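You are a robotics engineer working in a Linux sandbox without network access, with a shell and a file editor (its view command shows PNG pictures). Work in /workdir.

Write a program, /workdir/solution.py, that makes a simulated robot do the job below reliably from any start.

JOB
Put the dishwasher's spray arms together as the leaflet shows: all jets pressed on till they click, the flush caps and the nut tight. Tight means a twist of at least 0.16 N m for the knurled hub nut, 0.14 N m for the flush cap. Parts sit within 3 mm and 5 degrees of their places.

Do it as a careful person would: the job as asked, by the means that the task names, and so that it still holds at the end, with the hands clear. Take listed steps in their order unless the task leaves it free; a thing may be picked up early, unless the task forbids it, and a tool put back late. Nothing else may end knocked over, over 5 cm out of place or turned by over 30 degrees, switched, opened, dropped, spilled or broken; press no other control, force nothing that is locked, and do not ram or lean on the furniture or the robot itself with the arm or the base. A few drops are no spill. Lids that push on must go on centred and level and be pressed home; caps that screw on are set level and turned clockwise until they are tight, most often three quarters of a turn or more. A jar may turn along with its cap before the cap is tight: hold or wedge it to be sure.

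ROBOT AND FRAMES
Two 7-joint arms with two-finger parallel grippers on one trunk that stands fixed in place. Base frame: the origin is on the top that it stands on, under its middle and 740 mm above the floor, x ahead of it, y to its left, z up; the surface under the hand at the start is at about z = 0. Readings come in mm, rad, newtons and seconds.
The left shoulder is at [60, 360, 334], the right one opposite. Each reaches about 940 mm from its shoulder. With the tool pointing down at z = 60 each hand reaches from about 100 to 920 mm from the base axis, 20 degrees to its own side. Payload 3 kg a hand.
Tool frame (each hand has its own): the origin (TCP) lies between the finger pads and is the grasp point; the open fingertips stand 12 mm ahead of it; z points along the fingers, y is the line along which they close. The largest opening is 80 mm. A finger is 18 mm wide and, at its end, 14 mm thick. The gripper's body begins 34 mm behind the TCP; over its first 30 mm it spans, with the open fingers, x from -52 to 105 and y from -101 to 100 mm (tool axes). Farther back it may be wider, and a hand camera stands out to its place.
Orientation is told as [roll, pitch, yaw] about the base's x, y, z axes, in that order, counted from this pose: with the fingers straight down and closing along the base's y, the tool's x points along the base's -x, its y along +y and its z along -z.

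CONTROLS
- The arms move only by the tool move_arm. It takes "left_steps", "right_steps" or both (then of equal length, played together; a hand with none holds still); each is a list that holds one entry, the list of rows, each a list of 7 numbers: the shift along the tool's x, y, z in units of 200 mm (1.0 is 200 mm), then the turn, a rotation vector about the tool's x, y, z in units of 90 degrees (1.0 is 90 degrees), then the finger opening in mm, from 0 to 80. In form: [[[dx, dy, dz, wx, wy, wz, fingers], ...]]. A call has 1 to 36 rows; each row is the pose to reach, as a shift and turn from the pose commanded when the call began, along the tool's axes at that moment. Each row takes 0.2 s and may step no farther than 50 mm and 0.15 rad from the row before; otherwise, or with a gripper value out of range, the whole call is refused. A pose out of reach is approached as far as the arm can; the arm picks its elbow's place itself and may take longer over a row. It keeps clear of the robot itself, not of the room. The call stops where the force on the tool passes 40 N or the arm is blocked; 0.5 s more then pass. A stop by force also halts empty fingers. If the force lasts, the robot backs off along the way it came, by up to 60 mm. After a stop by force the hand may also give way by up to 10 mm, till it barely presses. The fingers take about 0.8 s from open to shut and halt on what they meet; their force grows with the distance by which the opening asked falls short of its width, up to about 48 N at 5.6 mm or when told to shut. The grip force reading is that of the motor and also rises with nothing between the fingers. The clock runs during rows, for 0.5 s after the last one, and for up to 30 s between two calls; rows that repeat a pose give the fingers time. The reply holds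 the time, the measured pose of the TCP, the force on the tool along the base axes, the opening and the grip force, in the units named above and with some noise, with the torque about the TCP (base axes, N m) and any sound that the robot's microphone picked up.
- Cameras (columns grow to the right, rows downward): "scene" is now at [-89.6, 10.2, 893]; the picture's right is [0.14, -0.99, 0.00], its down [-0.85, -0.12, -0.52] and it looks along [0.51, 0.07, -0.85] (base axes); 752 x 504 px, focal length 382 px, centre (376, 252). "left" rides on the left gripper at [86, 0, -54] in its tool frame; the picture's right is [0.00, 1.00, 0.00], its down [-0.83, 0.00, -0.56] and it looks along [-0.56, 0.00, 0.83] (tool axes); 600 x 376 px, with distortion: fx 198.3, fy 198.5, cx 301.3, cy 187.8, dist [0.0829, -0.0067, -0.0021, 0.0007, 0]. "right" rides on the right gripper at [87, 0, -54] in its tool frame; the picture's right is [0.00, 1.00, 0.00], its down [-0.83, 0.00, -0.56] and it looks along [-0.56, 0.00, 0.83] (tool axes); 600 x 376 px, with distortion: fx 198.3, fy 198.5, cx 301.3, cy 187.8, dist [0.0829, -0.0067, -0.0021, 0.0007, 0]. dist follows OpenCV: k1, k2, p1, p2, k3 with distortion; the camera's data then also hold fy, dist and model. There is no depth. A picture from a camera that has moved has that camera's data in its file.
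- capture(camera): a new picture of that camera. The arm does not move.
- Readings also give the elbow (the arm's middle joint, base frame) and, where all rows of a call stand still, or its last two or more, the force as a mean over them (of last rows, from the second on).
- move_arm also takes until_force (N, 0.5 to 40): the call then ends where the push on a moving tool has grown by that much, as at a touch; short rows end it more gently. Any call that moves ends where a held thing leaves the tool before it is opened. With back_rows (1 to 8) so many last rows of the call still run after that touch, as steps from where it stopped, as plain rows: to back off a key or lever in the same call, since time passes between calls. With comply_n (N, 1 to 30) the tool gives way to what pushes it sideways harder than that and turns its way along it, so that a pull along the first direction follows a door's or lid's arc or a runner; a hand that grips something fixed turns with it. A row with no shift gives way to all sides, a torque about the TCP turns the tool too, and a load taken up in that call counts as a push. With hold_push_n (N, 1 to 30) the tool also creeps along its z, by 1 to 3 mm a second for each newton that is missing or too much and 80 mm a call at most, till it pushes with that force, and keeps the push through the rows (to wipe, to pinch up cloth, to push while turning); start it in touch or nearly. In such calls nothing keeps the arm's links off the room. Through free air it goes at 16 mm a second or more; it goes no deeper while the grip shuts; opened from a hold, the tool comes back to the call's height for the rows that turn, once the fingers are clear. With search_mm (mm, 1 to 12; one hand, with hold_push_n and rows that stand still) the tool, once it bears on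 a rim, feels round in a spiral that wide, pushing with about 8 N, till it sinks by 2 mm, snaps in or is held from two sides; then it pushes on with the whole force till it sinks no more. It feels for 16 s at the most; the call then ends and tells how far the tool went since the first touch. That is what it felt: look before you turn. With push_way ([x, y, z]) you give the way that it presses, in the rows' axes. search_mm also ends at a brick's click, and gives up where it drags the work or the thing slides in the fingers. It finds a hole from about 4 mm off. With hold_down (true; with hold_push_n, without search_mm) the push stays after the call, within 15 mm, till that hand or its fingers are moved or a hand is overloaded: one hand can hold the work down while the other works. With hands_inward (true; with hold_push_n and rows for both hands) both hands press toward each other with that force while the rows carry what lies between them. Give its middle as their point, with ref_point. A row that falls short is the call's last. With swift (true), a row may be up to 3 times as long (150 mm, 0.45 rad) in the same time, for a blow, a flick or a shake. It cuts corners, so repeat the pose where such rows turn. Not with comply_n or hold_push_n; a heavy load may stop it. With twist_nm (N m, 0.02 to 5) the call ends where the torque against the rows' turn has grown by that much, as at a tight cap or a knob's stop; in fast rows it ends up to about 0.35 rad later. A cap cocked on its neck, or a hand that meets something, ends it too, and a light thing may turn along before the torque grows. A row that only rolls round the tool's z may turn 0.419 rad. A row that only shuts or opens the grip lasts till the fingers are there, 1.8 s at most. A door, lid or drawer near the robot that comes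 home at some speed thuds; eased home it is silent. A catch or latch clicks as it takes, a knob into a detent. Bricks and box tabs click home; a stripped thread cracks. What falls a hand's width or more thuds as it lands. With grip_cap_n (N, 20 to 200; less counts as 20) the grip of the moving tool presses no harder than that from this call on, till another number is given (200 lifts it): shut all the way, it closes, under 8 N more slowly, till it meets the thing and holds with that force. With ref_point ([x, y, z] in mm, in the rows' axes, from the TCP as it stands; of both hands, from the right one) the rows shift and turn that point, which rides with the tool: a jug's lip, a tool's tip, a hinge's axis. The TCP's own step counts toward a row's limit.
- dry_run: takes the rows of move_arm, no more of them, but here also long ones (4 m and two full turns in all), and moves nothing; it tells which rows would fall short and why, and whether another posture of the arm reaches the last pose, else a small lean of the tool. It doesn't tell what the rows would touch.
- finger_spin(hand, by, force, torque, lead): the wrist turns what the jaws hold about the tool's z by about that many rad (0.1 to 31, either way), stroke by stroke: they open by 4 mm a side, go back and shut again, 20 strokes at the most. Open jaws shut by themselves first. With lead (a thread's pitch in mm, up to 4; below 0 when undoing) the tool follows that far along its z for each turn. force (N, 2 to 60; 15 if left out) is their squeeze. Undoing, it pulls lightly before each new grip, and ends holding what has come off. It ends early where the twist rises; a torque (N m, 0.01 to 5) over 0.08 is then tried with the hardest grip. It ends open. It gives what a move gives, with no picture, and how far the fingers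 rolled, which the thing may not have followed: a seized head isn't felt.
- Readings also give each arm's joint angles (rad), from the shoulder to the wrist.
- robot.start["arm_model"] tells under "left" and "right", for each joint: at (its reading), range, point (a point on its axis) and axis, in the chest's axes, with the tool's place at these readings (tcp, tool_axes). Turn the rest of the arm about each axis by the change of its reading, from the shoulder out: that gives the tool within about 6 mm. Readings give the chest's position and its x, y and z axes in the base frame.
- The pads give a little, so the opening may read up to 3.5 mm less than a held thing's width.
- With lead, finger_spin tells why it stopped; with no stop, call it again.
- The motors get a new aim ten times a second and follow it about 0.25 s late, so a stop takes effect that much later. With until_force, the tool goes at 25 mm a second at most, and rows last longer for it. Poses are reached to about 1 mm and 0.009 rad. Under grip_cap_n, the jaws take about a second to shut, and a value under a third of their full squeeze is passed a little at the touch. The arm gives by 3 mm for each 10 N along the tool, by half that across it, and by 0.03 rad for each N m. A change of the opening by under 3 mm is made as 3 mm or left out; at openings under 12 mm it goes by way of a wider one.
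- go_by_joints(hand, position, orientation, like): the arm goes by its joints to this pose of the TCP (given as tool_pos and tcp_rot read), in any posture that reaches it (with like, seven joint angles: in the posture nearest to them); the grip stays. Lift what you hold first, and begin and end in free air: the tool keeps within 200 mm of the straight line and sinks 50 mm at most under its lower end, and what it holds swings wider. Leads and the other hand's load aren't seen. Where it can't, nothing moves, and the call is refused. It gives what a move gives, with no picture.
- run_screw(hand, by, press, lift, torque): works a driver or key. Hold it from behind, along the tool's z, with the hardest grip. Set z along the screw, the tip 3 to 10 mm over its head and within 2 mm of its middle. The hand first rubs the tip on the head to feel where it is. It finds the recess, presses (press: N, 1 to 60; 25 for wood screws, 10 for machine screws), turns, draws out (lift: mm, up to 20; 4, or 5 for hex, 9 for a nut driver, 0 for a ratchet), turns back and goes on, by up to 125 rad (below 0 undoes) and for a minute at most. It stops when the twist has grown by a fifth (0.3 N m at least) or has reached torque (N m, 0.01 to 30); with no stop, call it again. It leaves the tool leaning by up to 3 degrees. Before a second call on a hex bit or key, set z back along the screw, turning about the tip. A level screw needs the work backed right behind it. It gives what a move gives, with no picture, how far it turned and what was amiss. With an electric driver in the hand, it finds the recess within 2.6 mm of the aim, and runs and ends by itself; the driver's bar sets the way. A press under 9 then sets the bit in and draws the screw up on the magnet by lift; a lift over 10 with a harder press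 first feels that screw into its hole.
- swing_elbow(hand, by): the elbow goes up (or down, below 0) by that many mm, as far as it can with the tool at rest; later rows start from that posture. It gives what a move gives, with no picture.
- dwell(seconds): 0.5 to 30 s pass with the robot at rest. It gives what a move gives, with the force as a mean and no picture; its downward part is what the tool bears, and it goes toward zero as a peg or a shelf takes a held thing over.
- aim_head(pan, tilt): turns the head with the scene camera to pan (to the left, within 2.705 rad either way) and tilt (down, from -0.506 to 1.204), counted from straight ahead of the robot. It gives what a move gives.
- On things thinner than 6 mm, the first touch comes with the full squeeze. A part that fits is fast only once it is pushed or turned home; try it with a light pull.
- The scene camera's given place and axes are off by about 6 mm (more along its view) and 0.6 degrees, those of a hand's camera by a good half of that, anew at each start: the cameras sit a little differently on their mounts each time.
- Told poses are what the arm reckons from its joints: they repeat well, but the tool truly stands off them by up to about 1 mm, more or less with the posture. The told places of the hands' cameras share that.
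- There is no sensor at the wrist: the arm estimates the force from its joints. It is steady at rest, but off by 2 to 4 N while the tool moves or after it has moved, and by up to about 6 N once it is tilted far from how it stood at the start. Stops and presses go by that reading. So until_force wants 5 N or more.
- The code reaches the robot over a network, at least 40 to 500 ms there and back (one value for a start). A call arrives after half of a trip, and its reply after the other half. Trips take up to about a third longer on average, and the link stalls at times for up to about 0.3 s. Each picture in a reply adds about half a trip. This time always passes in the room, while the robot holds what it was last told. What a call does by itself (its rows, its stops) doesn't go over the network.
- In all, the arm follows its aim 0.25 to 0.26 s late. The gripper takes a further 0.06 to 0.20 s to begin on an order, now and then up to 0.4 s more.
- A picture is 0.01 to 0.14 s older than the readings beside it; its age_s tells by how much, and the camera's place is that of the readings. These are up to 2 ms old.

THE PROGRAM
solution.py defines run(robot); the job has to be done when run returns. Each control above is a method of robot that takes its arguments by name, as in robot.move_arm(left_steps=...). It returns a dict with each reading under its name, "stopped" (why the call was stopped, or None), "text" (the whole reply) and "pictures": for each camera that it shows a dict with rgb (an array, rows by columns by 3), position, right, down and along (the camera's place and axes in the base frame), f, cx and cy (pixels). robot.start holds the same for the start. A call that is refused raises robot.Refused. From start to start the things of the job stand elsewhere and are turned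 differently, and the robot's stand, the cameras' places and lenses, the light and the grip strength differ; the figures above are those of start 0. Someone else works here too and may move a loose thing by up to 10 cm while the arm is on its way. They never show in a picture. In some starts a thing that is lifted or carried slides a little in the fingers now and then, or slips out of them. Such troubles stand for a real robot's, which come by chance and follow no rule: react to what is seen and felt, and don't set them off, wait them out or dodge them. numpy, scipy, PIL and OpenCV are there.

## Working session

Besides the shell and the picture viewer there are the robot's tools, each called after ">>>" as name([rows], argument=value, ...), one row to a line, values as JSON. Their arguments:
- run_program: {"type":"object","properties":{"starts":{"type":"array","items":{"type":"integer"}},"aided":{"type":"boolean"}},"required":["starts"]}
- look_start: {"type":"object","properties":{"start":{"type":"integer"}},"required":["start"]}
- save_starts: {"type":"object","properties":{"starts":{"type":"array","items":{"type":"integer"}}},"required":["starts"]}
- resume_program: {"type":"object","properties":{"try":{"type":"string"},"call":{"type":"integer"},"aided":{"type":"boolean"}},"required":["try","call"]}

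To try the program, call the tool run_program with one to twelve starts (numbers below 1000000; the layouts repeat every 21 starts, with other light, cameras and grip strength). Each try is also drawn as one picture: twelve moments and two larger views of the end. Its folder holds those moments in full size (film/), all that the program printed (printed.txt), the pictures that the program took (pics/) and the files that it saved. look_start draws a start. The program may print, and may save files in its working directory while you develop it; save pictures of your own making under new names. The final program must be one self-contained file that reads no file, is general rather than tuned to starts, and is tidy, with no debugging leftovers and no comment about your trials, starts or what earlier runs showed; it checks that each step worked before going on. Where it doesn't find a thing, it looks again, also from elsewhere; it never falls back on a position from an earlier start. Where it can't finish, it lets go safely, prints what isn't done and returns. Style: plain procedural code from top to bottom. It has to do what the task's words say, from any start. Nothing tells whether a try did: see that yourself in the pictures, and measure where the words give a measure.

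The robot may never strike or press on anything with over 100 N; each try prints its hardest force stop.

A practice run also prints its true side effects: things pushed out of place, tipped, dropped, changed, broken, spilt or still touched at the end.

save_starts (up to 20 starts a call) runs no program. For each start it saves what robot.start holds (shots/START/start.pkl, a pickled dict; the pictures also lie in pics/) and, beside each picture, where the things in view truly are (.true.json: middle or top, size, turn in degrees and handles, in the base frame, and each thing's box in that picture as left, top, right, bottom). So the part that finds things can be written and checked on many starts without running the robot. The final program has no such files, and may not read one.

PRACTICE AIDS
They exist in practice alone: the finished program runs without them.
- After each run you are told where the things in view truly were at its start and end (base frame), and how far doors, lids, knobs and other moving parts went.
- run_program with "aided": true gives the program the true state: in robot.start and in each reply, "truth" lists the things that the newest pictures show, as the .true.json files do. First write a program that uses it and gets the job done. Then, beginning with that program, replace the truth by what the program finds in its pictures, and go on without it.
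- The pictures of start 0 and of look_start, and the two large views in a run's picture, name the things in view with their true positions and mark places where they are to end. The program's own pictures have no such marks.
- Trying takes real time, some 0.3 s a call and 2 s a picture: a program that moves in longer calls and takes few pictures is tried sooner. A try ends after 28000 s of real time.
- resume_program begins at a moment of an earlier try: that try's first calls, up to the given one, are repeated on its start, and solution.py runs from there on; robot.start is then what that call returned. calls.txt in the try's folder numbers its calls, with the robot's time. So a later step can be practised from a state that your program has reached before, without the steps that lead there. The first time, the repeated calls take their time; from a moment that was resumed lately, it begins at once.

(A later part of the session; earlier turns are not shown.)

```bash
cd /workdir && cat src/15_parts.py src/20_motion.py; tail -n +151 runs/020_start0/printed.txt
```

```text
# ---------------------------------------------------------------- finding parts

def tinted(rgb, kind):
    """An image in which parts of that kind stand out bright."""
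    return np.log(rgb + 8) @ np.array(PARTS[kind]["tint"], np.float32)


def size_of(kind):
    """A part's radius and height."""
    return np.max(PARTS[kind]["rings"], axis=0)


def colours(pic, points):
    """The smoothed colours at those of the points that are seen."""
    smooth = cv2.blur(pic["rgb"], (3, 3))
    found = np.array([sample(pic, smooth[..., k], points) for k in range(3)]).T
    return found[~np.isnan(found[:, 0])]


def greyish(colour):
    return np.ptp(np.log(np.median(colour, 0) + 8)) < 0.35


def jet_kind(pic, nozzle):
    """Which jet has its nozzle there, by the colour of the cone around it; None if it is no jet."""
    cone = colours(pic, nozzle - 2 * UP + circle(6.3, 16))
    if len(cone) < 8:
        return None
    for kind in ("blue jet", "red jet"):
        if np.median(tinted(cone, kind)) > 0.45:
            return kind
    even = np.percentile(cone.mean(1), 10) > 0.55 * cone.mean(1).max()
    return "white jet" if even and greyish(cone) and np.median(cone) > 0.6 * np.median(pic["rgb"][:200]) else None


def fit_ring(pic, kind, foot, reach=4.0):
    return outline(pic, foot, PARTS[kind]["rings"], tinted(pic["rgb"], kind), reach)


def is_ring(pic, kind, foot, share, swell):
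    """Whether a fitted outline has that kind's size and colour. A cap must also be told from the seal."""
    radius, height = size_of(kind)
    top = foot + height * UP
    zones = [colours(pic, top + points) for points in (circle(11, 24), circle(radius + 4, 24), circle(5, 24))]
    if share < 0.5 or not -2.5 < swell < 1.5 or min(map(len, zones)) < 10:
        return False
    face, around, middle = (tinted(zone, kind) for zone in zones)
    contrast = np.median(face) - np.median(around)
    if kind == "flush cap":
        pierced = np.median(face) - np.percentile(middle, 8) > 0.15 * contrast
        if pierced or fit_ring(pic, "hub seal", top - 4 * UP)[1] > share:
            return False
    return contrast > 0.15 and greyish(zones[0]) != (kind == "hub nut")


def sight(pic, kind, centre, half):
    """The upright parts of a kind within half of the centre, taken to stand at its height, as (x, y, z, heading)."""
    radius, height = size_of(kind)
    if kind == "rinse arm":
        marks = [(s, centre[2] + RINSE_HEIGHT, BORE) for s in RINSE_NIPPLES] + [(0, centre[2] + height, 8.0)]
        found = match_row(pic, marks, np.r_[centre[:2], 0.0], np.max(half), 0.04)
        return [np.insert(found[0], 2, centre[2])] if found else []
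    if "jet" in kind:
        nozzles = find_bores(pic, centre, centre[2] + height, half, NOZZLE)
        return [np.r_[nozzle - height * UP, 0.0] for nozzle in nozzles if jet_kind(pic, nozzle) == kind]
    rgb, seen, places = top_view(pic, centre, centre[2] + height, np.add(half, radius + 8), 1.5)
    image = tinted(rgb, kind)
    face = [ring_mean(image, 1.5, PARTS[kind]["hole"] + 1.5, radius - 3, k) for k in range(8)]
    around = [ring_mean(image, 1.5, radius + 2, radius + 6, k) for k in range(8)]
    score = (np.min(face, 0) - np.median(around, 0)) * seen
    fits = [max((fit_ring(pic, kind, top - height * UP + nudge) for nudge in np.r_[[LEVEL], circle(5, 4)]), key=lambda fit: fit[1])
            for top, _ in peaks(score, places, 0.08, radius / 1.5, 6)]
    return [np.r_[fit[0], 0.0] for fit in fits if is_ring(pic, kind, *fit)]


def triangulate(kind, sightings):
    """The foot of a part seen as (picture, spot) from several places, and by how much the lines of sight miss it."""
    height = size_of(kind)[1]
    terms, sides = [], []
    for pic, spot in sightings:
        ray = spot[:3] + height * UP - pic["at"]
        slope, weight = ray[:2] / ray[2], 150 / np.linalg.norm(ray)
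        terms.append(weight * np.c_[np.eye(2), -slope])
        sides.append(weight * (spot[:2] - slope * spot[2]))
    terms, sides = np.concatenate(terms), np.concatenate(sides)
    foot = np.linalg.lstsq(terms, sides, rcond=None)[0]
    return foot, np.abs(terms @ foot - sides).max()


# ---------------------------------------------------------------- moving

def tool(hand):
    """The hand's measured place and its angles (yaw, pitch, roll)."""
    reply = state["reply"]
    return np.array(reply[hand + "_tool_pos"]), np.array(reply[hand + "_tcp_rot"][::-1])


def opening(hand):
    return state["reply"][hand + "_gripper_width"]


def lean(hand, place, radius):
    """The pitch that puts the wrist as far from the shoulder as it is with an upright tool at that radius."""
    ahead, aside = place[:2] - SHOULDER[hand]
    return np.arcsin(np.clip((np.sqrt(max(radius ** 2 - aside ** 2, 0)) - ahead) / WRIST, 0, 0.5))


def upright(hand, place, yaw=0.0):
    """The angles in which the hand travels over a place."""
    load = state[hand]["load"]
    return np.array([yaw, max(lean(hand, place, NEAR_HIGH), load["pitch"] if load else 0.0), 0.0])


def send(robot, rows, **options):
    """Plays, for each hand named, rows of (shift, turn) in its tool's axes at the opening last asked for."""
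    steps = {hand + "_steps": [[np.r_[np.divide(shift, 200), np.divide(turn, np.pi / 2), state[hand]["width"]].tolist()
                                for shift, turn in rows[hand]]] for hand in rows}
    state["reply"] = robot.move_arm(**steps, **options)
    for hand in rows:
        load = state[hand]["load"]
        if load and opening(hand) < 0.6 * PARTS[load["kind"]]["width"]:
            state[hand]["load"], state["last seen"][load["kind"]] = None, tool(hand)[0]
            raise Setback(f"the {load['kind']} slipped out of the fingers")
    return state["reply"]


def fingers(robot, hand, width, **options):
    state[hand]["width"] = width
    send(robot, {hand: [(LEVEL, LEVEL)]}, **options)


def sink(robot, depths):
    """Moves each hand named straight down by its depth, in one row."""
    return send(robot, {hand: [(attitude(*tool(hand)[1]).T @ (-depth * UP), LEVEL)] for hand, depth in depths.items()})


def twist(robot, hand, angle, lead=0.0, **options):
    """Turns the tool clockwise about its own axis while it follows a thread of that lead."""
    count = int(abs(angle) / 0.41) + 1
    turns = [angle * k / count * UP for k in range(1, count + 1)]
    return send(robot, {hand: [(turn * lead / (2 * np.pi), turn) for turn in turns]}, **options)


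def glide(robot, hand, stops, stride, **options):
    """Moves in straight lines through poses (place, angles), in rows no longer than the stride."""
    poses = [tool(hand)]
    for place, angles in stops:
        start, turned = poses[-1]
        count = int(max(np.linalg.norm(place - start) / stride, np.abs(angles - turned).sum() / 0.14)) + 1
        poses += [(start + (place - start) * k / count, turned + (angles - turned) * k / count) for k in range(1, count + 1)]
    for first in range(1, len(poses), 34):
        here, axes = tool(hand)[0], attitude(*tool(hand)[1])
        rows = [(axes.T @ (p - here), Rotation.from_matrix(axes.T @ attitude(*a)).as_rotvec()) for p, a in poses[first:first + 34]]
        if send(robot, {hand: rows}, **options)["stopped"]:
            break


def go(robot, hand, place, angles, by_way_of=()):
    glide(robot, hand, [*by_way_of, (place, angles)], 42.0)
    if state["reply"]["stopped"] or np.linalg.norm(tool(hand)[0] - place) > 6:
        raise Setback(f"the {hand} hand did not get to {np.round(place)}: {state['reply']['stopped'] or 'out of reach'}")


def lift(robot, hand):
    """Rises to the travel height, at first without turning."""
    place, angles = tool(hand)
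    if place[2] < TRAVEL - 20:
        go(robot, hand, at_height(place, TRAVEL), upright(hand, place), [(at_height(place, max(place[2] + 15, 55)), angles)])


def travel(robot, hand, place, yaw=0.0):
    """Goes to a place at or over the travel height, with the elbow up."""
    lift(robot, hand)
    (start, turned), angles = tool(hand), upright(hand, place, yaw)
    if np.linalg.norm(start - place) > 3 or np.abs(turned - angles).max() > 0.03:
        if abs(state["reply"][hand + "_joint angles"][2]) > 0.6:
            state["reply"] = robot.swing_elbow(hand=hand, by=300)
        shares = np.linspace(0, 1, int(apart(start, place) / 120) + 2)[1:-1]
        way = [(start + (place - start) * share, turned[0] + (yaw - turned[0]) * share) for share in shares]
        go(robot, hand, place, angles, [(point, upright(hand, point, turn)) for point, turn in way])


def park(robot, hand):
    travel(robot, hand, np.array([385, state["arm"][1] + 380 * SIDE[hand], 220]))


def settle(robot, hand, place, angles):
    """Corrects what the joints' friction has left over of a move to this pose."""
    for _ in range(4):
        if apart(tool(hand)[0], place) < 0.35 and abs(tool(hand)[0][2] - place[2]) < 1.0:
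            break
        go(robot, hand, place, angles)


def lower(robot, hand, place, angles, slack=1.5, stride=4.5):
    """Lowers the tool gently toward a pose and tells how far above it the tool came to rest.

    A touch more than slack above the pose is tried again more slowly, since the force reading can mislead.
    """
    while True:
        before = tool(hand)[0][2]
        glide(robot, hand, [(place, angles)], stride, until_force=7)
        short = tool(hand)[0][2] - place[2]
        if short < slack or before - tool(hand)[0][2] < 1.0:
            return short
        stride = 2.0


def look(robot, hand):
    """A new picture of the hand's camera."""
    pic = remounted(camera(robot.capture(camera=hand)["pictures"][hand]), state[hand]["mount"])
    place, angles = tool(hand)
    pic["at"] -= state[hand]["rise"] * UP
    hide_gripper(pic, place, attitude(*angles), opening(hand))
    return pic
  sunk      t= 229.2 l p=[552. -76. 109.] a=[-0.01 -0.    0.  ] j=[ 0.36  0.66  0.41  1.78 -0.36  0.78  0.94] elbow=[287. 241. 537.]
    t: 231.7
  way       t= 231.7 r p=[ 354. -318.  126.] a=[0.  0.1 0. ] j=[-0.02 -0.25  0.19  2.98  0.13  0.5   0.04] elbow=[  60. -345.  660.]
  park      t= 233.6 r p=[ 386. -454.  219.] a=[-0.  0. -0.] j=[-0.24 -0.47 -0.04  2.87 -0.03  0.75 -0.26] elbow=[  -8. -347.  653.]
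```

```bash
cd /workdir && cat src/30_handling.py
```

```text
# ---------------------------------------------------------------- the wash arm

def wash_marks():
    """The dark bores that the wash arm shows by now, as (distance along it, height, radius)."""
    nipples = [(s, BAR_TOP + 17, NOZZLE) if ("blue jet", s) in state["on"] else (s, NIPPLE_TOP, BORE) for s in WASH_NIPPLES]
    return nipples + [(s, NECK_TOP, 7.9) for s in NECKS if ("flush cap", s) not in state["on"]]


def survey_table(robot):
    """Takes the wash arm's rough pose from the head camera, with the hands out of its view."""
    for hand in HANDS:
        if not state[hand]["holds arm"]:
            park(robot, hand)
    state["arm"] = spot_wash_arm(camera(robot.capture(camera="scene")["pictures"]["scene"]))


def locate_arm(robot, hand, s, stretch=0.015):
    """Looks at the wash arm from over the place s along it. Returns the picture and the bores seen, by their place."""
    misses = 0
    for _ in range(7):
        over = along_arm(state["arm"], s * (misses != 1), TRAVEL + 50 * (misses == 1))
        travel(robot, hand, over)
        pic = look(robot, hand)
        found = match_row(pic, wash_marks(), state["arm"], 115, stretch)
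        if found:
            state["arm"] = found[0]
            if misses != 1 and apart(along_arm(state["arm"], s), over) < 8:
                return pic, {mark[0]: bore for mark, bore in found[1]}
        misses = 0 if found else misses + 1
        if misses == 2:
            survey_table(robot)
    raise Setback("the wash arm is not to be seen")


def confirm_arm(robot, hand):
    """Makes sure by a picture from where the hand is that the wash arm has not been moved."""
    pic = look(robot, hand)
    marks = [(along_arm(state["arm"], s), z, radius) for s, z, radius in wash_marks()]
    marks += [(along_arm(state["arm"] - CROSSWISE, s), RINSE_TOP + 17, NOZZLE) for kind, s in state["on"] if kind == "white jet"]
    if not any(find_bores(pic, place, z, 3, radius) for place, z, radius in marks):
        raise Setback("the wash arm is no longer where it was seen")


def calibrate(robot, hand):
    """Finds how the hand's camera sits on its mount, by looking at the wash arm's bores from several sides."""
    park(robot, OTHER[hand])
    state[hand].update(mount=np.zeros(6), rise=0.0, width=32)
    locate_arm(robot, hand, 110 * SIDE[hand], stretch=0.15)
    target, pics = along_arm(state["arm"], 110 * SIDE[hand], 26), []
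    for angles in ((0, 0, 0), (-1.3, 0, 0), (0, 0, -0.43), (0, 0.52, 0), (0, 0, 0.43), (1.3, 0, 0), (0, -0.35, 0)):
        go(robot, hand, target - attitude(*angles) @ [-9, 0, 88], np.array(angles, float))
        pics.append(look(robot, hand))
    mount, arm = np.zeros(6), state["arm"]
    for stretch in (0.15, 0.03):
        matches = [(pic, match_row(pic, wash_marks(), arm, 30, stretch)) for pic in (remounted(pic, mount) for pic in pics)]
        views = [(pic, match[1]) for pic, match in matches if match]
        if len(views) < 6:
            raise Setback("too few views show the wash arm")
        change, arm, rise, misfit = solve_mount(views, arm)
        mount += change
    if misfit > 0.7:
        raise Setback("the views of the wash arm do not agree")
    state[hand].update(mount=mount, rise=rise)
    state["arm"] = arm


def hold_arm(robot, hand):
    """Grips the wash arm by its end, so that it cannot turn."""
    s = 208 * SIDE[hand]
    state[hand]["width"] = 56
    locate_arm(robot, hand, s)
    angles = np.array([state["arm"][2] - np.pi * (s > 0), 0, 0])
    go(robot, hand, along_arm(state["arm"], s, TRAVEL - 15), angles)
    for z in (52, TIP + 3):
        if lower(robot, hand, along_arm(state["arm"], s, z), angles) > 3:
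            raise Setback("something is in the way beside the wash arm")
        settle(robot, hand, along_arm(state["arm"], s, z), angles)
    fingers(robot, hand, 0, grip_cap_n=200)
    state[hand]["holds arm"] = True
    if not 35 < opening(hand) < 43:
        raise Setback("the grip missed the wash arm")


# ---------------------------------------------------------------- fetching and placing

def reaches(hand, place):
    return NEAR_LOW - 100 < apart(place, SHOULDER[hand]) < REACH


def search(robot, hand, kind):
    """Looks for a loose part, first where its kind was last seen and then all over the table.

    Returns the hand that found it, if possible the given one, and two sightings of it.
    """
    middle, last = state["arm"][1], state["last seen"][kind]
    grid = [(x, middle + y) for x in (290, 400, 530) for y in (-480, -340, -170, 0, 170, 340, 500)]
    for x, y in [(np.clip(last[0], 290, 530), last[1])] + sorted(grid, key=lambda point: apart(point, last) + 200 * (point[0] < 300)):
        finder = hand if SIDE[hand] * (y - middle) > -200 and reaches(hand, (x, y)) else OTHER[hand]
        park(robot, OTHER[finder])
        state[finder]["width"] = 2 * size_of(kind)[0] + 8
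        travel(robot, finder, np.array([x, y, 130.0]))
        first = look(robot, finder)
        spots = [spot for spot in sight(first, kind, np.array([x + 30, y, 4.0]), (140, 130)) if reaches(finder, spot)]
        if not spots:
            continue
        travel(robot, finder, np.array([x, y - 60 * SIDE[finder], 130.0]))
        second = look(robot, finder)
        for spot in sorted(spots, key=lambda spot: apart(spot, (x, y))):
            for again in sight(second, kind, spot[:3], 10):
                foot, miss = triangulate(kind, [(first, spot), (second, again)])
                if miss < 1.5 and -4 < foot[2] < (7.5 if "jet" in kind else 15.5):
                    state["last seen"][kind] = foot
                    return finder, [(first, spot), (second, again)]
    raise Setback(f"no loose {kind} is to be seen")


def look_closer(robot, hand, kind, sightings, foot):
    """Adds a sighting of the part from where the hand is now; returns its foot, on the support nearest in height."""
    pic = look(robot, hand)
    spots = [spot for spot in sight(pic, kind, foot, 8) if apart(spot, foot) < 8]
    if spots:
        sightings.append((pic, spots[0]))
        foot, miss = triangulate(kind, sightings)
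    if not spots or miss > 2.0:
        raise Setback(f"the {kind} is no longer where it was seen")
    support = min(SUPPORTS, key=lambda z: abs(z - foot[2]))
    z, height = support if abs(support - foot[2]) < 2.2 else foot[2], size_of(kind)[1]
    steepest, spot = sightings[2]
    return to_height(steepest, spot[:3] + height * UP, z + height) - height * UP


def grasp(robot, hand, kind, foot, place, angles):
    """Lowers the open fingers beside the part toward that pose and shuts them. Tells whether they hold it and nothing else."""
    radius, height = size_of(kind)
    if lower(robot, hand, place, angles, stride=3.0) > 1.5:
        sink(robot, {hand: -0.7})
    if tool(hand)[0][2] - TIP > foot[2] + max(0.6 * height, 2.5):
        return False
    fingers(robot, hand, 0, grip_cap_n=20 if height < 6 else 200)
    if abs(opening(hand) - PARTS[kind]["width"]) > (7 if kind == "hub seal" else 2):
        fingers(robot, hand, 2 * radius + 8)
        return False
    gap = foot - tool(hand)[0]
    state[hand]["load"] = {"kind": kind, "offset": np.array([gap @ unit(angles[0]), 0, gap[2]]), "pitch": angles[1], "home": foot}
    return True


def pick(robot, hand, kind, sightings):
    """Grips the sighted part from above and lifts it. A tray's rim beside it calls for a higher or a crosswise grip."""
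    foot = triangulate(kind, sightings)[0]
    travel(robot, hand, at_height(foot, 95))
    foot = look_closer(robot, hand, kind, sightings, foot)
    angles = np.array([sightings[2][1][3], lean(hand, foot, NEAR_LOW), 0])
    above = foot + (size_of(kind)[1] + TIP + 8) * UP
    if lower(robot, hand, above, angles) > 3:
        raise Setback(f"something is in the way over the {kind}")
    settle(robot, hand, above, angles)
    if kind != "rinse arm":
        foot = look_closer(robot, hand, kind, sightings, foot)
    place = foot + (PARTS[kind]["tips"] + TIP) * UP
    held = grasp(robot, hand, kind, foot, place, angles)
    if not held and 2 < foot[2] < TRAY_RIM:
        held = grasp(robot, hand, kind, foot, at_height(foot, TRAY_RIM + 0.7 + TIP), angles)
    for aside in (-4.5, 4.5):
        if not held and "jet" in kind and foot[2] <= 2:
            crosswise, shift = np.array([-np.pi / 2, 0, 0]), [0, aside, 0]
            go(robot, hand, above + shift, crosswise, [(at_height(tool(hand)[0], 48), tool(hand)[1]), (at_height(above, 48), crosswise)])
            settle(robot, hand, above + shift, crosswise)
            held = grasp(robot, hand, kind, foot, place + shift, crosswise)
    if not held:
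        raise Setback(f"the grip missed the {kind}")
    lift(robot, hand)


def let_go(robot, hand):
    """Opens the fingers a little and lifts the hand off."""
    state[hand].update({"load": None, "holds arm": False})
    if state[hand]["width"] < opening(hand) - 5:
        fingers(robot, hand, min(80, opening(hand) + 8))
    lift(robot, hand)


def set_down(robot, hand, foot):
    """Sets the held part down at that place."""
    load = state[hand]["load"]
    place, angles = foot - load["offset"], np.array([0, load["pitch"], 0])
    travel(robot, hand, at_height(place, TRAVEL))
    lower(robot, hand, place + 10 * UP, angles)
    lower(robot, hand, place - 1.5 * UP, angles, slack=5, stride=2.0)
    state["last seen"][load["kind"]] = foot
    let_go(robot, hand)


def free_spot():
    """A place on the table in front of the wash arm that both hands reach."""
    return along_arm(state["arm"], -140) - [110, 0, 0]


def fetch(robot, hand, kind):
    """Gets a part into that hand; one that lies out of its reach is passed on by way of the table."""
    finder, sightings = search(robot, hand, kind)
    pick(robot, finder, kind, sightings)
    if finder != hand:
        set_down(robot, finder, free_spot())
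        fetch(robot, hand, kind)


def check_load(pic, hand):
    """Makes sure by the picture that the part has not slid in the fingers.

    They centre it sideways, so a sideways offset in the picture is the camera's and is taken into the aim.
    """
    load, (place, angles) = state[hand]["load"], tool(hand)
    kind, height = load["kind"], size_of(load["kind"])[1]
    mark = [-72, 0, RINSE_HEIGHT] if kind == "rinse arm" else height * UP
    mark = place + attitude(*angles) @ attitude(0, load["pitch"]).T @ (load["offset"] + mark)
    if kind == "rinse arm" or "jet" in kind:
        seen = find_bores(pic, mark, mark[2], 8, BORE if kind == "rinse arm" else NOZZLE)
    else:
        foot, share, _ = fit_ring(pic, kind, mark - height * UP)
        seen = [foot] if share > 0.15 else []
    shift = (seen[0] - mark)[:2] if seen else None
    if shift is None or abs(shift[0] - 0.7) > 2.5 or abs(shift[1]) > 3:
        raise Setback(f"the {kind} has slid in the fingers {shift}")
    load["offset"][1] = shift[1]
    return shift


def slip_on(robot, hand, seat, entry, play, yaw=0.0):
    """Lowers the held part over the pin whose top is at the height entry, till its foot is within play of the seat."""
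    load = state[hand]["load"]
    place, angles = seat - load["offset"], np.array([yaw, load["pitch"], 0])
    above = place + (entry + 2.5 - seat[2]) * UP
    if lower(robot, hand, above, angles) < 2.5:
        settle(robot, hand, above, angles)
    confirm_arm(robot, hand)
    if lower(robot, hand, place, angles, slack=play, stride=2.0) > play:
        send(robot, {hand: [(LEVEL, LEVEL)] * 2}, hold_push_n=8, search_mm=3, push_way=(attitude(*angles).T @ -UP).tolist())
        if lower(robot, hand, at_height(tool(hand)[0], place[2]), angles, slack=play, stride=2.0) > play:
            raise Setback(f"the {load['kind']} does not go on")


def feel_top(robot, hand, top, width):
    """Touches a part from above with the fingertips that far apart; tells how much higher than top it is."""
    state[hand]["width"] = width
    travel(robot, hand, at_height(top, TRAVEL))
    lower(robot, hand, top + (TIP + 6) * UP, LEVEL)
    return lower(robot, hand, top + (TIP - 4) * UP, LEVEL, slack=5, stride=1.5) - 4


def press(robot, hand, shares):
    """Presses down harder and harder till it snaps; each hand named travels its share. Tells whether it snapped."""
    depth, snapped = 0.0, False
    while not snapped and depth < 18 and state["reply"][hand + "_wrist_force"][2] < 34:
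        step = 1.5 if depth else 4.0
        reply = sink(robot, {name: step * share for name, share in shares.items()})
        depth, snapped = depth + step, "snap" in str(reply.get("heard"))
        if reply["stopped"]:
            return snapped
    sink(robot, {name: -depth * share for name, share in shares.items()})
    return snapped
```

```bash
cd /workdir && cat src/40_steps.py src/90_debug.py build.sh mkres.py ev.sh
```

```text
# ---------------------------------------------------------------- the steps of the leaflet

def press_jet_home(robot, kind, s, seat, shares):
    """Presses a jet onto its nipple: in the grip if it is held, and else or thereafter with the shut fingertips."""
    top, snapped = seat + size_of(kind)[1] * UP, False
    if state["left"]["load"]:
        slip_on(robot, "left", seat + UP, seat[2] + 7.5, 2.0)
        state["on"].add((kind, s))
        snapped = press(robot, "left", shares)
        let_go(robot, "left")
    if not snapped:
        if feel_top(robot, "left", top, 0) < -3:
            state["on"].discard((kind, s))
            raise Setback("there is no jet on the nipple")
        snapped = press(robot, "left", shares) or tool("left")[0][2] - TIP < top[2] + 0.4
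        lift(robot, "left")
    if not snapped:
        raise Setback("the jet has not clicked")


def fit_blue_jet(robot, s):
    if ("blue jet", s) not in state["on"]:
        fetch(robot, "left", "blue jet")
    pic, bores = locate_arm(robot, "left", s)
    if state["left"]["load"]:
        check_load(pic, "left")
    press_jet_home(robot, "blue jet", s, at_height(bores.get(s, along_arm(state["arm"], s)), BAR_TOP), {"left": 1.0})
    if s not in locate_arm(robot, "left", s)[1]:
        raise Setback("the jet is not seen on its nipple")


def put_on(robot, hand, kind, s, rest, entry):
    """Puts a part loosely on the neck or the hub at s, where its foot is to rest at that height."""
    height = size_of(kind)[1]
    if (kind, s) not in state["on"]:
        fetch(robot, hand, kind)
        pic, bores = locate_arm(robot, hand, s)
        check_load(pic, hand)
        seat = at_height(bores.get(s, along_arm(state["arm"], s)), rest + 1.0 * (height < 6))
        slip_on(robot, hand, seat, entry, 2.0, yaw=(state["arm"][2] - np.pi / 2) * (kind == "rinse arm"))
        state["on"].add((kind, s))
        let_go(robot, hand)
    locate_arm(robot, hand, s)
    excess = feel_top(robot, hand, along_arm(state["arm"], s, rest + height), 18)
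    if excess < -2.5:
        state["on"].discard((kind, s))
    if abs(excess) > 1.8:
        raise Setback(f"its top is {excess:.1f} mm off the height it should have")
    lift(robot, hand)


def twist_tight(robot, hand, rest):
    """Turns on in small steps till the twist, over its reading at rest, shows the thread's end. Tells whether it did."""
    most = 0.0
    for _ in range(16):
        most = max(most, twist(robot, hand, 0.07)[hand + "_torque"][2] - rest)
        if most > 0.48:
            break
    return most > 0.35


def tighten(robot, hand, kind, s, seat, lead, turns):
    """Screws a part down to its seat, stroke by stroke, while the other hand holds the wash arm."""
    part, height, stroke = PARTS[kind], size_of(kind)[1], 3.4
    park(robot, hand)
    hold_arm(robot, OTHER[hand])
    state[hand]["width"] = part["width"] + 11
    locate_arm(robot, hand, s)
    place, wound = along_arm(state["arm"], s, seat + 6 + TIP), np.array([2.9 if hand == "right" else 0.5, 0, 0])
    if lower(robot, hand, place, LEVEL) > 2:
        raise Setback("the fingers cannot get down beside it")
    settle(robot, hand, place, LEVEL)
    turned, resists, tight = 0.0, False, False
    while not tight:
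        if turned > 2 * np.pi * (turns + 1.5):
            raise Setback("it turns without getting tight")
        twist(robot, hand, tool(hand)[1][0] - wound[0])
        settle(robot, hand, place, wound)
        rest = state["reply"][hand + "_torque"][2]
        fingers(robot, hand, 0, grip_cap_n=200)
        if abs(opening(hand) - part["width"]) > 2.5:
            raise Setback("the grip missed it")
        if resists:
            tight, resists = twist_tight(robot, hand, rest), False
        else:
            resists = bool(twist(robot, hand, stroke, lead, twist_nm=0.4)["stopped"])
        turned += wound[0] - tool(hand)[1][0]
        fingers(robot, hand, part["width"] + 11)
    twist(robot, hand, tool(hand)[1][0])
    lift(robot, hand)
    excess = feel_top(robot, hand, at_height(place, seat + height), 18)
    if excess > 1.5:
        raise Setback(f"it is stuck {excess:.1f} mm over its seat")
    lift(robot, hand)
    let_go(robot, OTHER[hand])


def fit_rinse_jet(robot, kind, s):
    """The rinse arm rocks on its hub, so the right hand, slanted out of the way, backs its other end while the left one presses."""
    if (kind, s) not in state["on"]:
        fetch(robot, "left", kind)
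    park(robot, "right")
    locate_arm(robot, "left", 0)
    rinse, far, slant = state["arm"] - CROSSWISE, -124 * np.sign(s), np.array([0, 0, 0.45])
    nipple = along_arm(rinse, s, RINSE_TOP + (17 if (kind, s) in state["on"] else 7.5))
    travel(robot, "left", at_height(nipple, TRAVEL + 15))
    pic = look(robot, "left")
    bores = find_bores(pic, nipple, nipple[2], 8, NOZZLE if (kind, s) in state["on"] else BORE)
    if not bores:
        raise Setback("the nipple is not where it should be")
    if state["left"]["load"]:
        check_load(pic, "left")
    rinse[2] += (bores[0] - nipple) @ unit(rinse[2] + np.pi / 2) / s
    backing = along_arm(rinse, far + 2 * np.sign(far), RINSE_TOP + (17 if ("red jet", far) in state["on"] else 7.5)) + [0, 7.4, 17.2]
    state["right"]["width"] = 0
    try:
        go(robot, "right", backing + [0, 0, 25], slant, [(backing + [0, -250, 50], slant)])
        if lower(robot, "right", backing, slant) > 3:
            raise Setback("the right hand cannot get down on the rinse arm")
        press_jet_home(robot, kind, s, along_arm(rinse, s, RINSE_TOP), {"left": 1.0, "right": abs(s) / 126})
    finally:
        go(robot, "right", backing + [0, -250, 50], slant, [(at_height(tool("right")[0], backing[2] + 45), slant)])
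    travel(robot, "left", at_height(nipple, TRAVEL + 15))
    if not sight(look(robot, "left"), kind, along_arm(rinse, s, RINSE_TOP), 4):
        raise Setback("the jet is not seen on its nipple")


# ---------------------------------------------------------------- the job

def tidy_up(robot):
    """Sets down what the hands carry, lets go of the wash arm and gets both hands clear."""
    for _ in range(3):
        try:
            for hand in HANDS:
                lift(robot, hand) if state[hand]["load"] else let_go(robot, hand)
            for hand in HANDS:
                load = state[hand]["load"]
                if load:
                    park(robot, OTHER[hand])
                    set_down(robot, hand, free_spot() if "jet" in load["kind"] else load["home"])
            return
        except (Setback, robot.Refused) as trouble:
            print(f"while clearing the hands: {trouble}")


def attempt(robot, name, step, *details):
    """Does a step, starting it afresh after each setback. Tells whether it got done."""
    for _ in range(8):
        try:
            step(robot, *details)
            return True
        except (Setback, robot.Refused) as trouble:
            print(f"{name}: {trouble}")
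            tidy_up(robot)
    return False


def plan():
    """The steps in the leaflet's order, as (name, function, its arguments)."""
    steps = [(f"calibrate the {hand} camera", calibrate, hand) for hand in ("right", "left")]
    steps += [(f"press on the blue jet at {s} mm", fit_blue_jet, s) for s in WASH_NIPPLES]
    for hand, s in zip(("right", "left"), NECKS):
        steps += [(f"put on the {hand} flush cap", put_on, hand, "flush cap", s, 24.0, NECK_TOP),
                  (f"tighten the {hand} flush cap", tighten, hand, "flush cap", s, BAR_TOP, 2.0, 2.0)]
    steps += [(f"put on the {kind}", put_on, "right", kind, 0, rest, entry) for kind, rest, entry in
              (("hub seal", 28.0, SPINDLE_TOP), ("rinse arm", 32.0, SPINDLE_TOP), ("washer", 48.0, SPINDLE_TOP), ("hub nut", 60.0, STUD_TOP))]
    steps += [("tighten the hub nut", tighten, "right", "hub nut", 0, 52.0, 1.25, 6.4)]
    steps += [(f"press on the {kind} at {s} mm", fit_rinse_jet, kind, s) for kind, s in
              (("white jet", -72), ("white jet", 72), ("red jet", 124), ("red jet", -124))]
    return steps


def begin(robot):
    arm = spot_wash_arm(camera(robot.start["pictures"]["scene"]))
    state.update({"reply": robot.start, "arm": arm, "on": set(),
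                  "last seen": {kind: (400, arm[1] + 340 * SIDE[part["side"]]) for kind, part in PARTS.items()}})
    for hand in HANDS:
        state[hand] = {"width": 80, "mount": np.zeros(6), "rise": 0.0, "load": None, "holds arm": False}


def run(robot):
    begin(robot)
    steps = plan()
    while steps and attempt(robot, *steps[0]):
        steps.pop(0)
    attempt(robot, "clear the hands", lambda robot: [park(robot, hand) for hand in HANDS])
    print("Not done: " + "; ".join(step[0] for step in steps) if steps else "The spray arms are assembled.")


# ---- DEBUG (not part of the final program)
import pickle as _pickle, time as _time, traceback as _tb, copy as _copy
np.set_printoptions(suppress=True, precision=2, linewidth=220)
LOG = []; DBG = {'calls': 0, 'truth': None}
NAMES={"blue jet":"blue wash jet","red jet":"red rinse jet","white jet":"white rinse jet","flush cap":"flush cap","hub seal":"hub seal","washer":"bearing washer","hub nut":"knurled hub nut","rinse arm":"rinse arm"}
def _t(): return f"[{state['reply']['t']:7.1f} #{DBG['calls']}]"
def _short(v):
    if isinstance(v, dict): return '{..}' if 'rgb' in v or len(v) > 4 else str({k: _short(x) for k, x in v.items()})
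    if isinstance(v, np.ndarray): return str(v.round(2))
    if isinstance(v, (list, tuple)): return '(' + ','.join(_short(x) for x in v) + ')'
    if isinstance(v, float): return f'{v:.2f}'
    return '' if hasattr(v, 'move_arm') else str(v)
def _trace(name, post=None):
    f = globals()[name]
    def g(*a, **k):
        r = f(*a, **k)
        print(_t(), name, ' '.join(_short(x) for x in a)[:110], '->', _short(r)[:150], post(*a) if post else '')
        return r
    globals()[name] = g
def _hand(*a):
    h = [x for x in a if isinstance(x, str) and x in HANDS][0]; r = state['reply']
    return f"p={tool(h)[0].round(1)} F={r[h+'_wrist_force']} Tz={r[h+'_torque'][2]} w={opening(h)} gf={r[h+'_gripper_force']}"
for _n in ('lower', 'fingers', 'feel_top', 'press', 'twist_tight'): _trace(_n, _hand)
for _n in ('check_load', 'solve_mount', 'grasp'): _trace(_n)
_lc = look_closer
def look_closer(robot, hand, kind, sightings, foot):
    r = _lc(robot, hand, kind, sightings, foot); f, m = triangulate(kind, sightings); print(_t(), 'closer', kind, r, 'tri', f, round(m, 2)); return r
_trace('locate_arm', lambda *a: f"arm={state['arm'][:2].round(1)} {np.degrees(state['arm'][2]):.1f}")
class _Spy:
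    def __init__(s, robot): s._r = robot; s.start = robot.start; s.Refused = robot.Refused
    def move_arm(s, **k):
        r = s._r.move_arm(**k); DBG['calls'] += 1
        extra = {a: r.get(a) for a in ('stopped', 'heard') if r.get(a)}
        if 'search_mm' in k: extra['text'] = [l for l in r['text'].split('\n') if 'first touch' in l]
        if 'out of reach' in r['text']: extra['reach'] = [l for l in r['text'].split('\n') if 'out of reach' in l][0][30:] + str([r[h + '_joint angles'] for h in HANDS])
        if extra and not ('until_force' in k and 'as much as was asked' in str(r.get('stopped')) and not r.get('heard')):
            h = [h for h in HANDS if h + '_steps' in k][0]
            print(f"[{r['t']:7.1f} #{DBG['calls']}] EVENT", str(extra)[:420], r[h + '_tool_pos'], r[h + '_wrist_force'], r[h + '_gripper_width'])
        return r
    def swing_elbow(s, **k):
        j = state['reply'][k['hand'] + '_joint angles']; r = s._r.swing_elbow(**k); DBG['calls'] += 1
        print(f"[{r['t']:7.1f} #{DBG['calls']}] SWING", k['hand'], j, '->', r[k['hand'] + '_joint angles'], r[k['hand'] + '_tool_pos']); return r
    def capture(s, camera):
        r = s._r.capture(camera=camera); DBG['calls'] += 1; DBG['truth'] = r.get('truth')
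        if camera in HANDS:
            p, a = tool(camera); st = state[camera]
            LOG.append(dict(hand=camera, place=p, angles=a, width=opening(camera), mount=st['mount'].copy(), dz=st['rise'], call=DBG['calls'], tag=DBG.get('step'), truth=r.get('truth'), load=st['load'], arm=state['arm'].copy(), on=set(state['on'])))
            if st['load'] and r.get('truth'):
                c = [t for t in r['truth'] if t['name'] == NAMES[st['load']['kind']]]
                c = min(c, key=lambda t: np.linalg.norm(np.array(t['centre']) - p), default=None)
                if c: print(_t(), 'HELD', c['name'], 'true-assumed', (np.r_[c['centre'][:2], c['foot_top_z'][0]] - p - st['load']['offset']).round(1), 'tilt', c['tilt'])
        return r
    def __getattr__(s, n): return getattr(s._r, n)
_attempt = attempt
def attempt(robot, name, step, *details):
    DBG['step'] = name
    print(_t(), '=====', name, f'(cpu {_time.process_time():.0f})')
    SAVED[name] = (DBG['calls'], _copy.deepcopy({k: v for k, v in state.items() if k != 'reply'}))
    _pickle.dump(LOG, open('log.pkl', 'wb')); _pickle.dump(SAVED, open('saved.pkl', 'wb'))
    return _attempt(robot, name, step, *details)
SAVED = {}
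_run = run
def run(robot):
    try: _run(_Spy(robot))
    except Exception: _tb.print_exc(); print(_tb.format_exc())
    _pickle.dump(LOG, open('log.pkl', 'wb'))
#!/bin/bash
cd /workdir; cat src/10_base.py src/15_parts.py src/20_motion.py src/30_handling.py src/40_steps.py > core.py
if [ "$1" = final ]; then cp core.py solution.py; else cat core.py src/90_debug.py $1 > solution.py; fi
python3 -m pyflakes solution.py 2>/dev/null; python3 -c "import ast;ast.parse(open('/workdir/solution.py').read())"; wc -l solution.py
"""usage: mkres.py RUN 'step name' [extra.py]  -> builds solution.py that restores the state saved at that step"""
import sys,pickle,base64,subprocess
run,name=sys.argv[1:3]
S=pickle.load(open(f'runs/{run}/saved.pkl','rb'))
name=[k for k in S if name in k][0]
call,st=S[name]
txt=f'''
import base64 as _b
_ST=_pickle.loads(_b.b64decode({base64.b64encode(pickle.dumps(st))!r}))
_begin=begin
def begin(robot):
    state.update(_ST); state['reply']=robot.start; DBG['calls']={call}
    if 'after_restore' in globals(): after_restore(robot)
_plan=plan
def plan():
    p=_plan(); k=[s[0] for s in p].index({name!r}); return p[k:][:globals().get('NSTEPS',99)]
'''
if len(sys.argv)>3: txt+=open(sys.argv[3]).read()
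open('/tmp/res.py','w').write(txt)
subprocess.run(['./build.sh','/tmp/res.py'])
print(run,name,'call',call)
#!/bin/bash
# setbacks per run
for d in "$@"; do echo "=== $d"; grep -v '^\[' $d/printed.txt | cut -c1-190 | sed -E 's/\[[-0-9. ]+\]/[..]/' | uniq -c; done
```

```bash
cd /workdir && ./ev.sh runs/019_* | cut -c1-200 | head -120; ls runs | tail -30
```

```text
=== runs/019_start0
      1 press on the white jet at 72 mm: the white jet has slid in the fingers [..]
      1 The spray arms are assembled.
=== runs/019_start15
      1 press on the blue jet at -70 mm: the blue jet slipped out of the fingers
      7 press on the blue jet at -70 mm: the blue jet does not go on
      1 Not done: press on the blue jet at -70 mm; press on the blue jet at 70 mm; press on the blue jet at 112 mm; press on the blue jet at 154 mm; put on the right flush cap; tighten the right flu
=== runs/019_start25
      8 press on the white jet at 72 mm: the right hand did not get to [..]: out of reach
      1 Not done: press on the white jet at 72 mm; press on the red jet at 124 mm; press on the red jet at -124 mm
=== runs/019_start26
      3 press on the white jet at 72 mm: the white jet is no longer where it was seen
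      1 The spray arms are assembled.
=== runs/019_start27
      1 press on the blue jet at 112 mm: the blue jet is no longer where it was seen
      1 press on the blue jet at 112 mm: the blue jet slipped out of the fingers
      6 press on the blue jet at 112 mm: the blue jet does not go on
      1 Not done: press on the blue jet at 112 mm; press on the blue jet at 154 mm; put on the right flush cap; tighten the right flush cap; put on the left flush cap; tighten the left flush cap; pu
=== runs/019_start28
      1 put on the rinse arm: the right hand did not get to [..]: out of reach
      1 The spray arms are assembled.
=== runs/019_start3
      1 press on the blue jet at 154 mm: the blue jet is no longer where it was seen
      1 put on the hub seal: its top is 18.1 mm off the height it should have
      1 put on the hub seal: its top is 18.6 mm off the height it should have
      1 put on the hub seal: its top is 17.6 mm off the height it should have
      1 put on the hub seal: its top is 18.8 mm off the height it should have
      1 put on the hub seal: its top is 18.1 mm off the height it should have
      1 The spray arms are assembled.
=== runs/019_start31
      1 press on the blue jet at -70 mm: the blue jet is no longer where it was seen
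      1 press on the blue jet at 70 mm: the blue jet has slid in the fingers [..]
      1 press on the white jet at -72 mm: the right hand did not get to [..]: stopped in row 5 (right hand): the arm was blocked (forearm on something outside); the commanded pose is 
      2 press on the white jet at -72 mm: the right hand did not get to [..]: stopped in row 8 (right hand): the arm was blocked (forearm on something outside); the commanded pose is 
      1 press on the white jet at -72 mm: the right hand did not get to [..]: stopped in row 8 (right hand): the force on the tool passed its limit at 40 N (the readings are from afte
      1 press on the white jet at -72 mm: the right hand did not get to [..]: stopped in row 2 (right hand): the arm was blocked; the commanded pose is now the measured one
      2 press on the white jet at -72 mm: the right hand did not get to [..]: stopped in row 8 (right hand): the arm was blocked (forearm on something outside); the commanded pose is 
      1 press on the white jet at -72 mm: the right hand did not get to [..]: stopped in row 2 (right hand): the arm was blocked (forearm on something outside); the commanded pose is 
      1 Not done: press on the white jet at -72 mm; press on the white jet at 72 mm; press on the red jet at 124 mm; press on the red jet at -124 mm
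=== runs/019_start32
      1 press on the blue jet at 70 mm: the left hand did not get to [..]: out of reach
      3 while clearing the hands: the left hand did not get to [..]: out of reach
      1 press on the blue jet at 70 mm: the left hand did not get to [..]: out of reach
      3 while clearing the hands: the left hand did not get to [..]: out of reach
      1 press on the blue jet at 70 mm: the left hand did not get to [..]: out of reach
      3 while clearing the hands: the left hand did not get to [..]: out of reach
      1 press on the blue jet at 70 mm: the left hand did not get to [..]: out of reach
      3 while clearing the hands: the left hand did not get to [..]: out of reach
      1 press on the blue jet at 70 mm: the left hand did not get to [..]: out of reach
      3 while clearing the hands: the left hand did not get to [..]: out of reach
      1 press on the blue jet at 70 mm: the left hand did not get to [..]: out of reach
      3 while clearing the hands: the left hand did not get to [..]: out of reach
      1 press on the blue jet at 70 mm: the left hand did not get to [..]: out of reach
      3 while clearing the hands: the left hand did not get to [..]: out of reach
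      1 press on the blue jet at 70 mm: the left hand did not get to [..]: out of reach
      3 while clearing the hands: the left hand did not get to [..]: out of reach
      1 clear the hands: the left hand did not get to [..]: out of reach
      3 while clearing the hands: the left hand did not get to [..]: out of reach
      1 clear the hands: the left hand did not get to [..]: out of reach
      3 while clearing the hands: the left hand did not get to [..]: out of reach
      1 clear the hands: the left hand did not get to [..]: out of reach
      3 while clearing the hands: the left hand did not get to [..]: out of reach
      1 clear the hands: the left hand did not get to [..]: out of reach
      3 while clearing the hands: the left hand did not get to [..]: out of reach
      1 clear the hands: the left hand did not get to [..]: out of reach
      3 while clearing the hands: the left hand did not get to [..]: out of reach
      1 clear the hands: the left hand did not get to [..]: out of reach
      3 while clearing the hands: the left hand did not get to [..]: out of reach
      1 clear the hands: the left hand did not get to [..]: out of reach
      3 while clearing the hands: the left hand did not get to [..]: out of reach
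      1 clear the hands: the left hand did not get to [..]: out of reach
      3 while clearing the hands: the left hand did not get to [..]: out of reach
      1 Not done: press on the blue jet at 70 mm; press on the blue jet at 112 mm; press on the blue jet at 154 mm; put on the right flush cap; tighten the right flush cap; put on the left flush cap
=== runs/019_start33
      1 press on the white jet at -72 mm: the left hand did not get to [..]: out of reach
      1 press on the white jet at 72 mm: the white jet has slid in the fingers [..]
      1 press on the white jet at 72 mm: the white jet has slid in the fingers None
      1 press on the white jet at 72 mm: the white jet has slid in the fingers [..]
      1 The spray arms are assembled.
=== runs/019_start34
      1 press on the blue jet at -112 mm: the blue jet is no longer where it was seen
      1 press on the blue jet at 70 mm: the grip missed the blue jet
      8 press on the white jet at 72 mm: the right hand did not get to [..]: out of reach
      1 Not done: press on the white jet at 72 mm; press on the red jet at 124 mm; press on the red jet at -124 mm
=== runs/019_start8
      1 press on the blue jet at -154 mm: the blue jet is no longer where it was seen
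      7 put on the washer: the washer has slid in the fingers [..]
      1 The spray arms are assembled.
012_start12
012_start15
012_start16
012_start19
012_start3
012_start8
013_start0
014_start0
014_start1
014_start15
014_start2
014_start3
014_start8
015_start8
016_start8
017_start1
018_start1
019_start0
019_start15
019_start25
019_start26
019_start27
019_start28
019_start3
019_start31
019_start32
019_start33
019_start34
019_start8
020_start0
```

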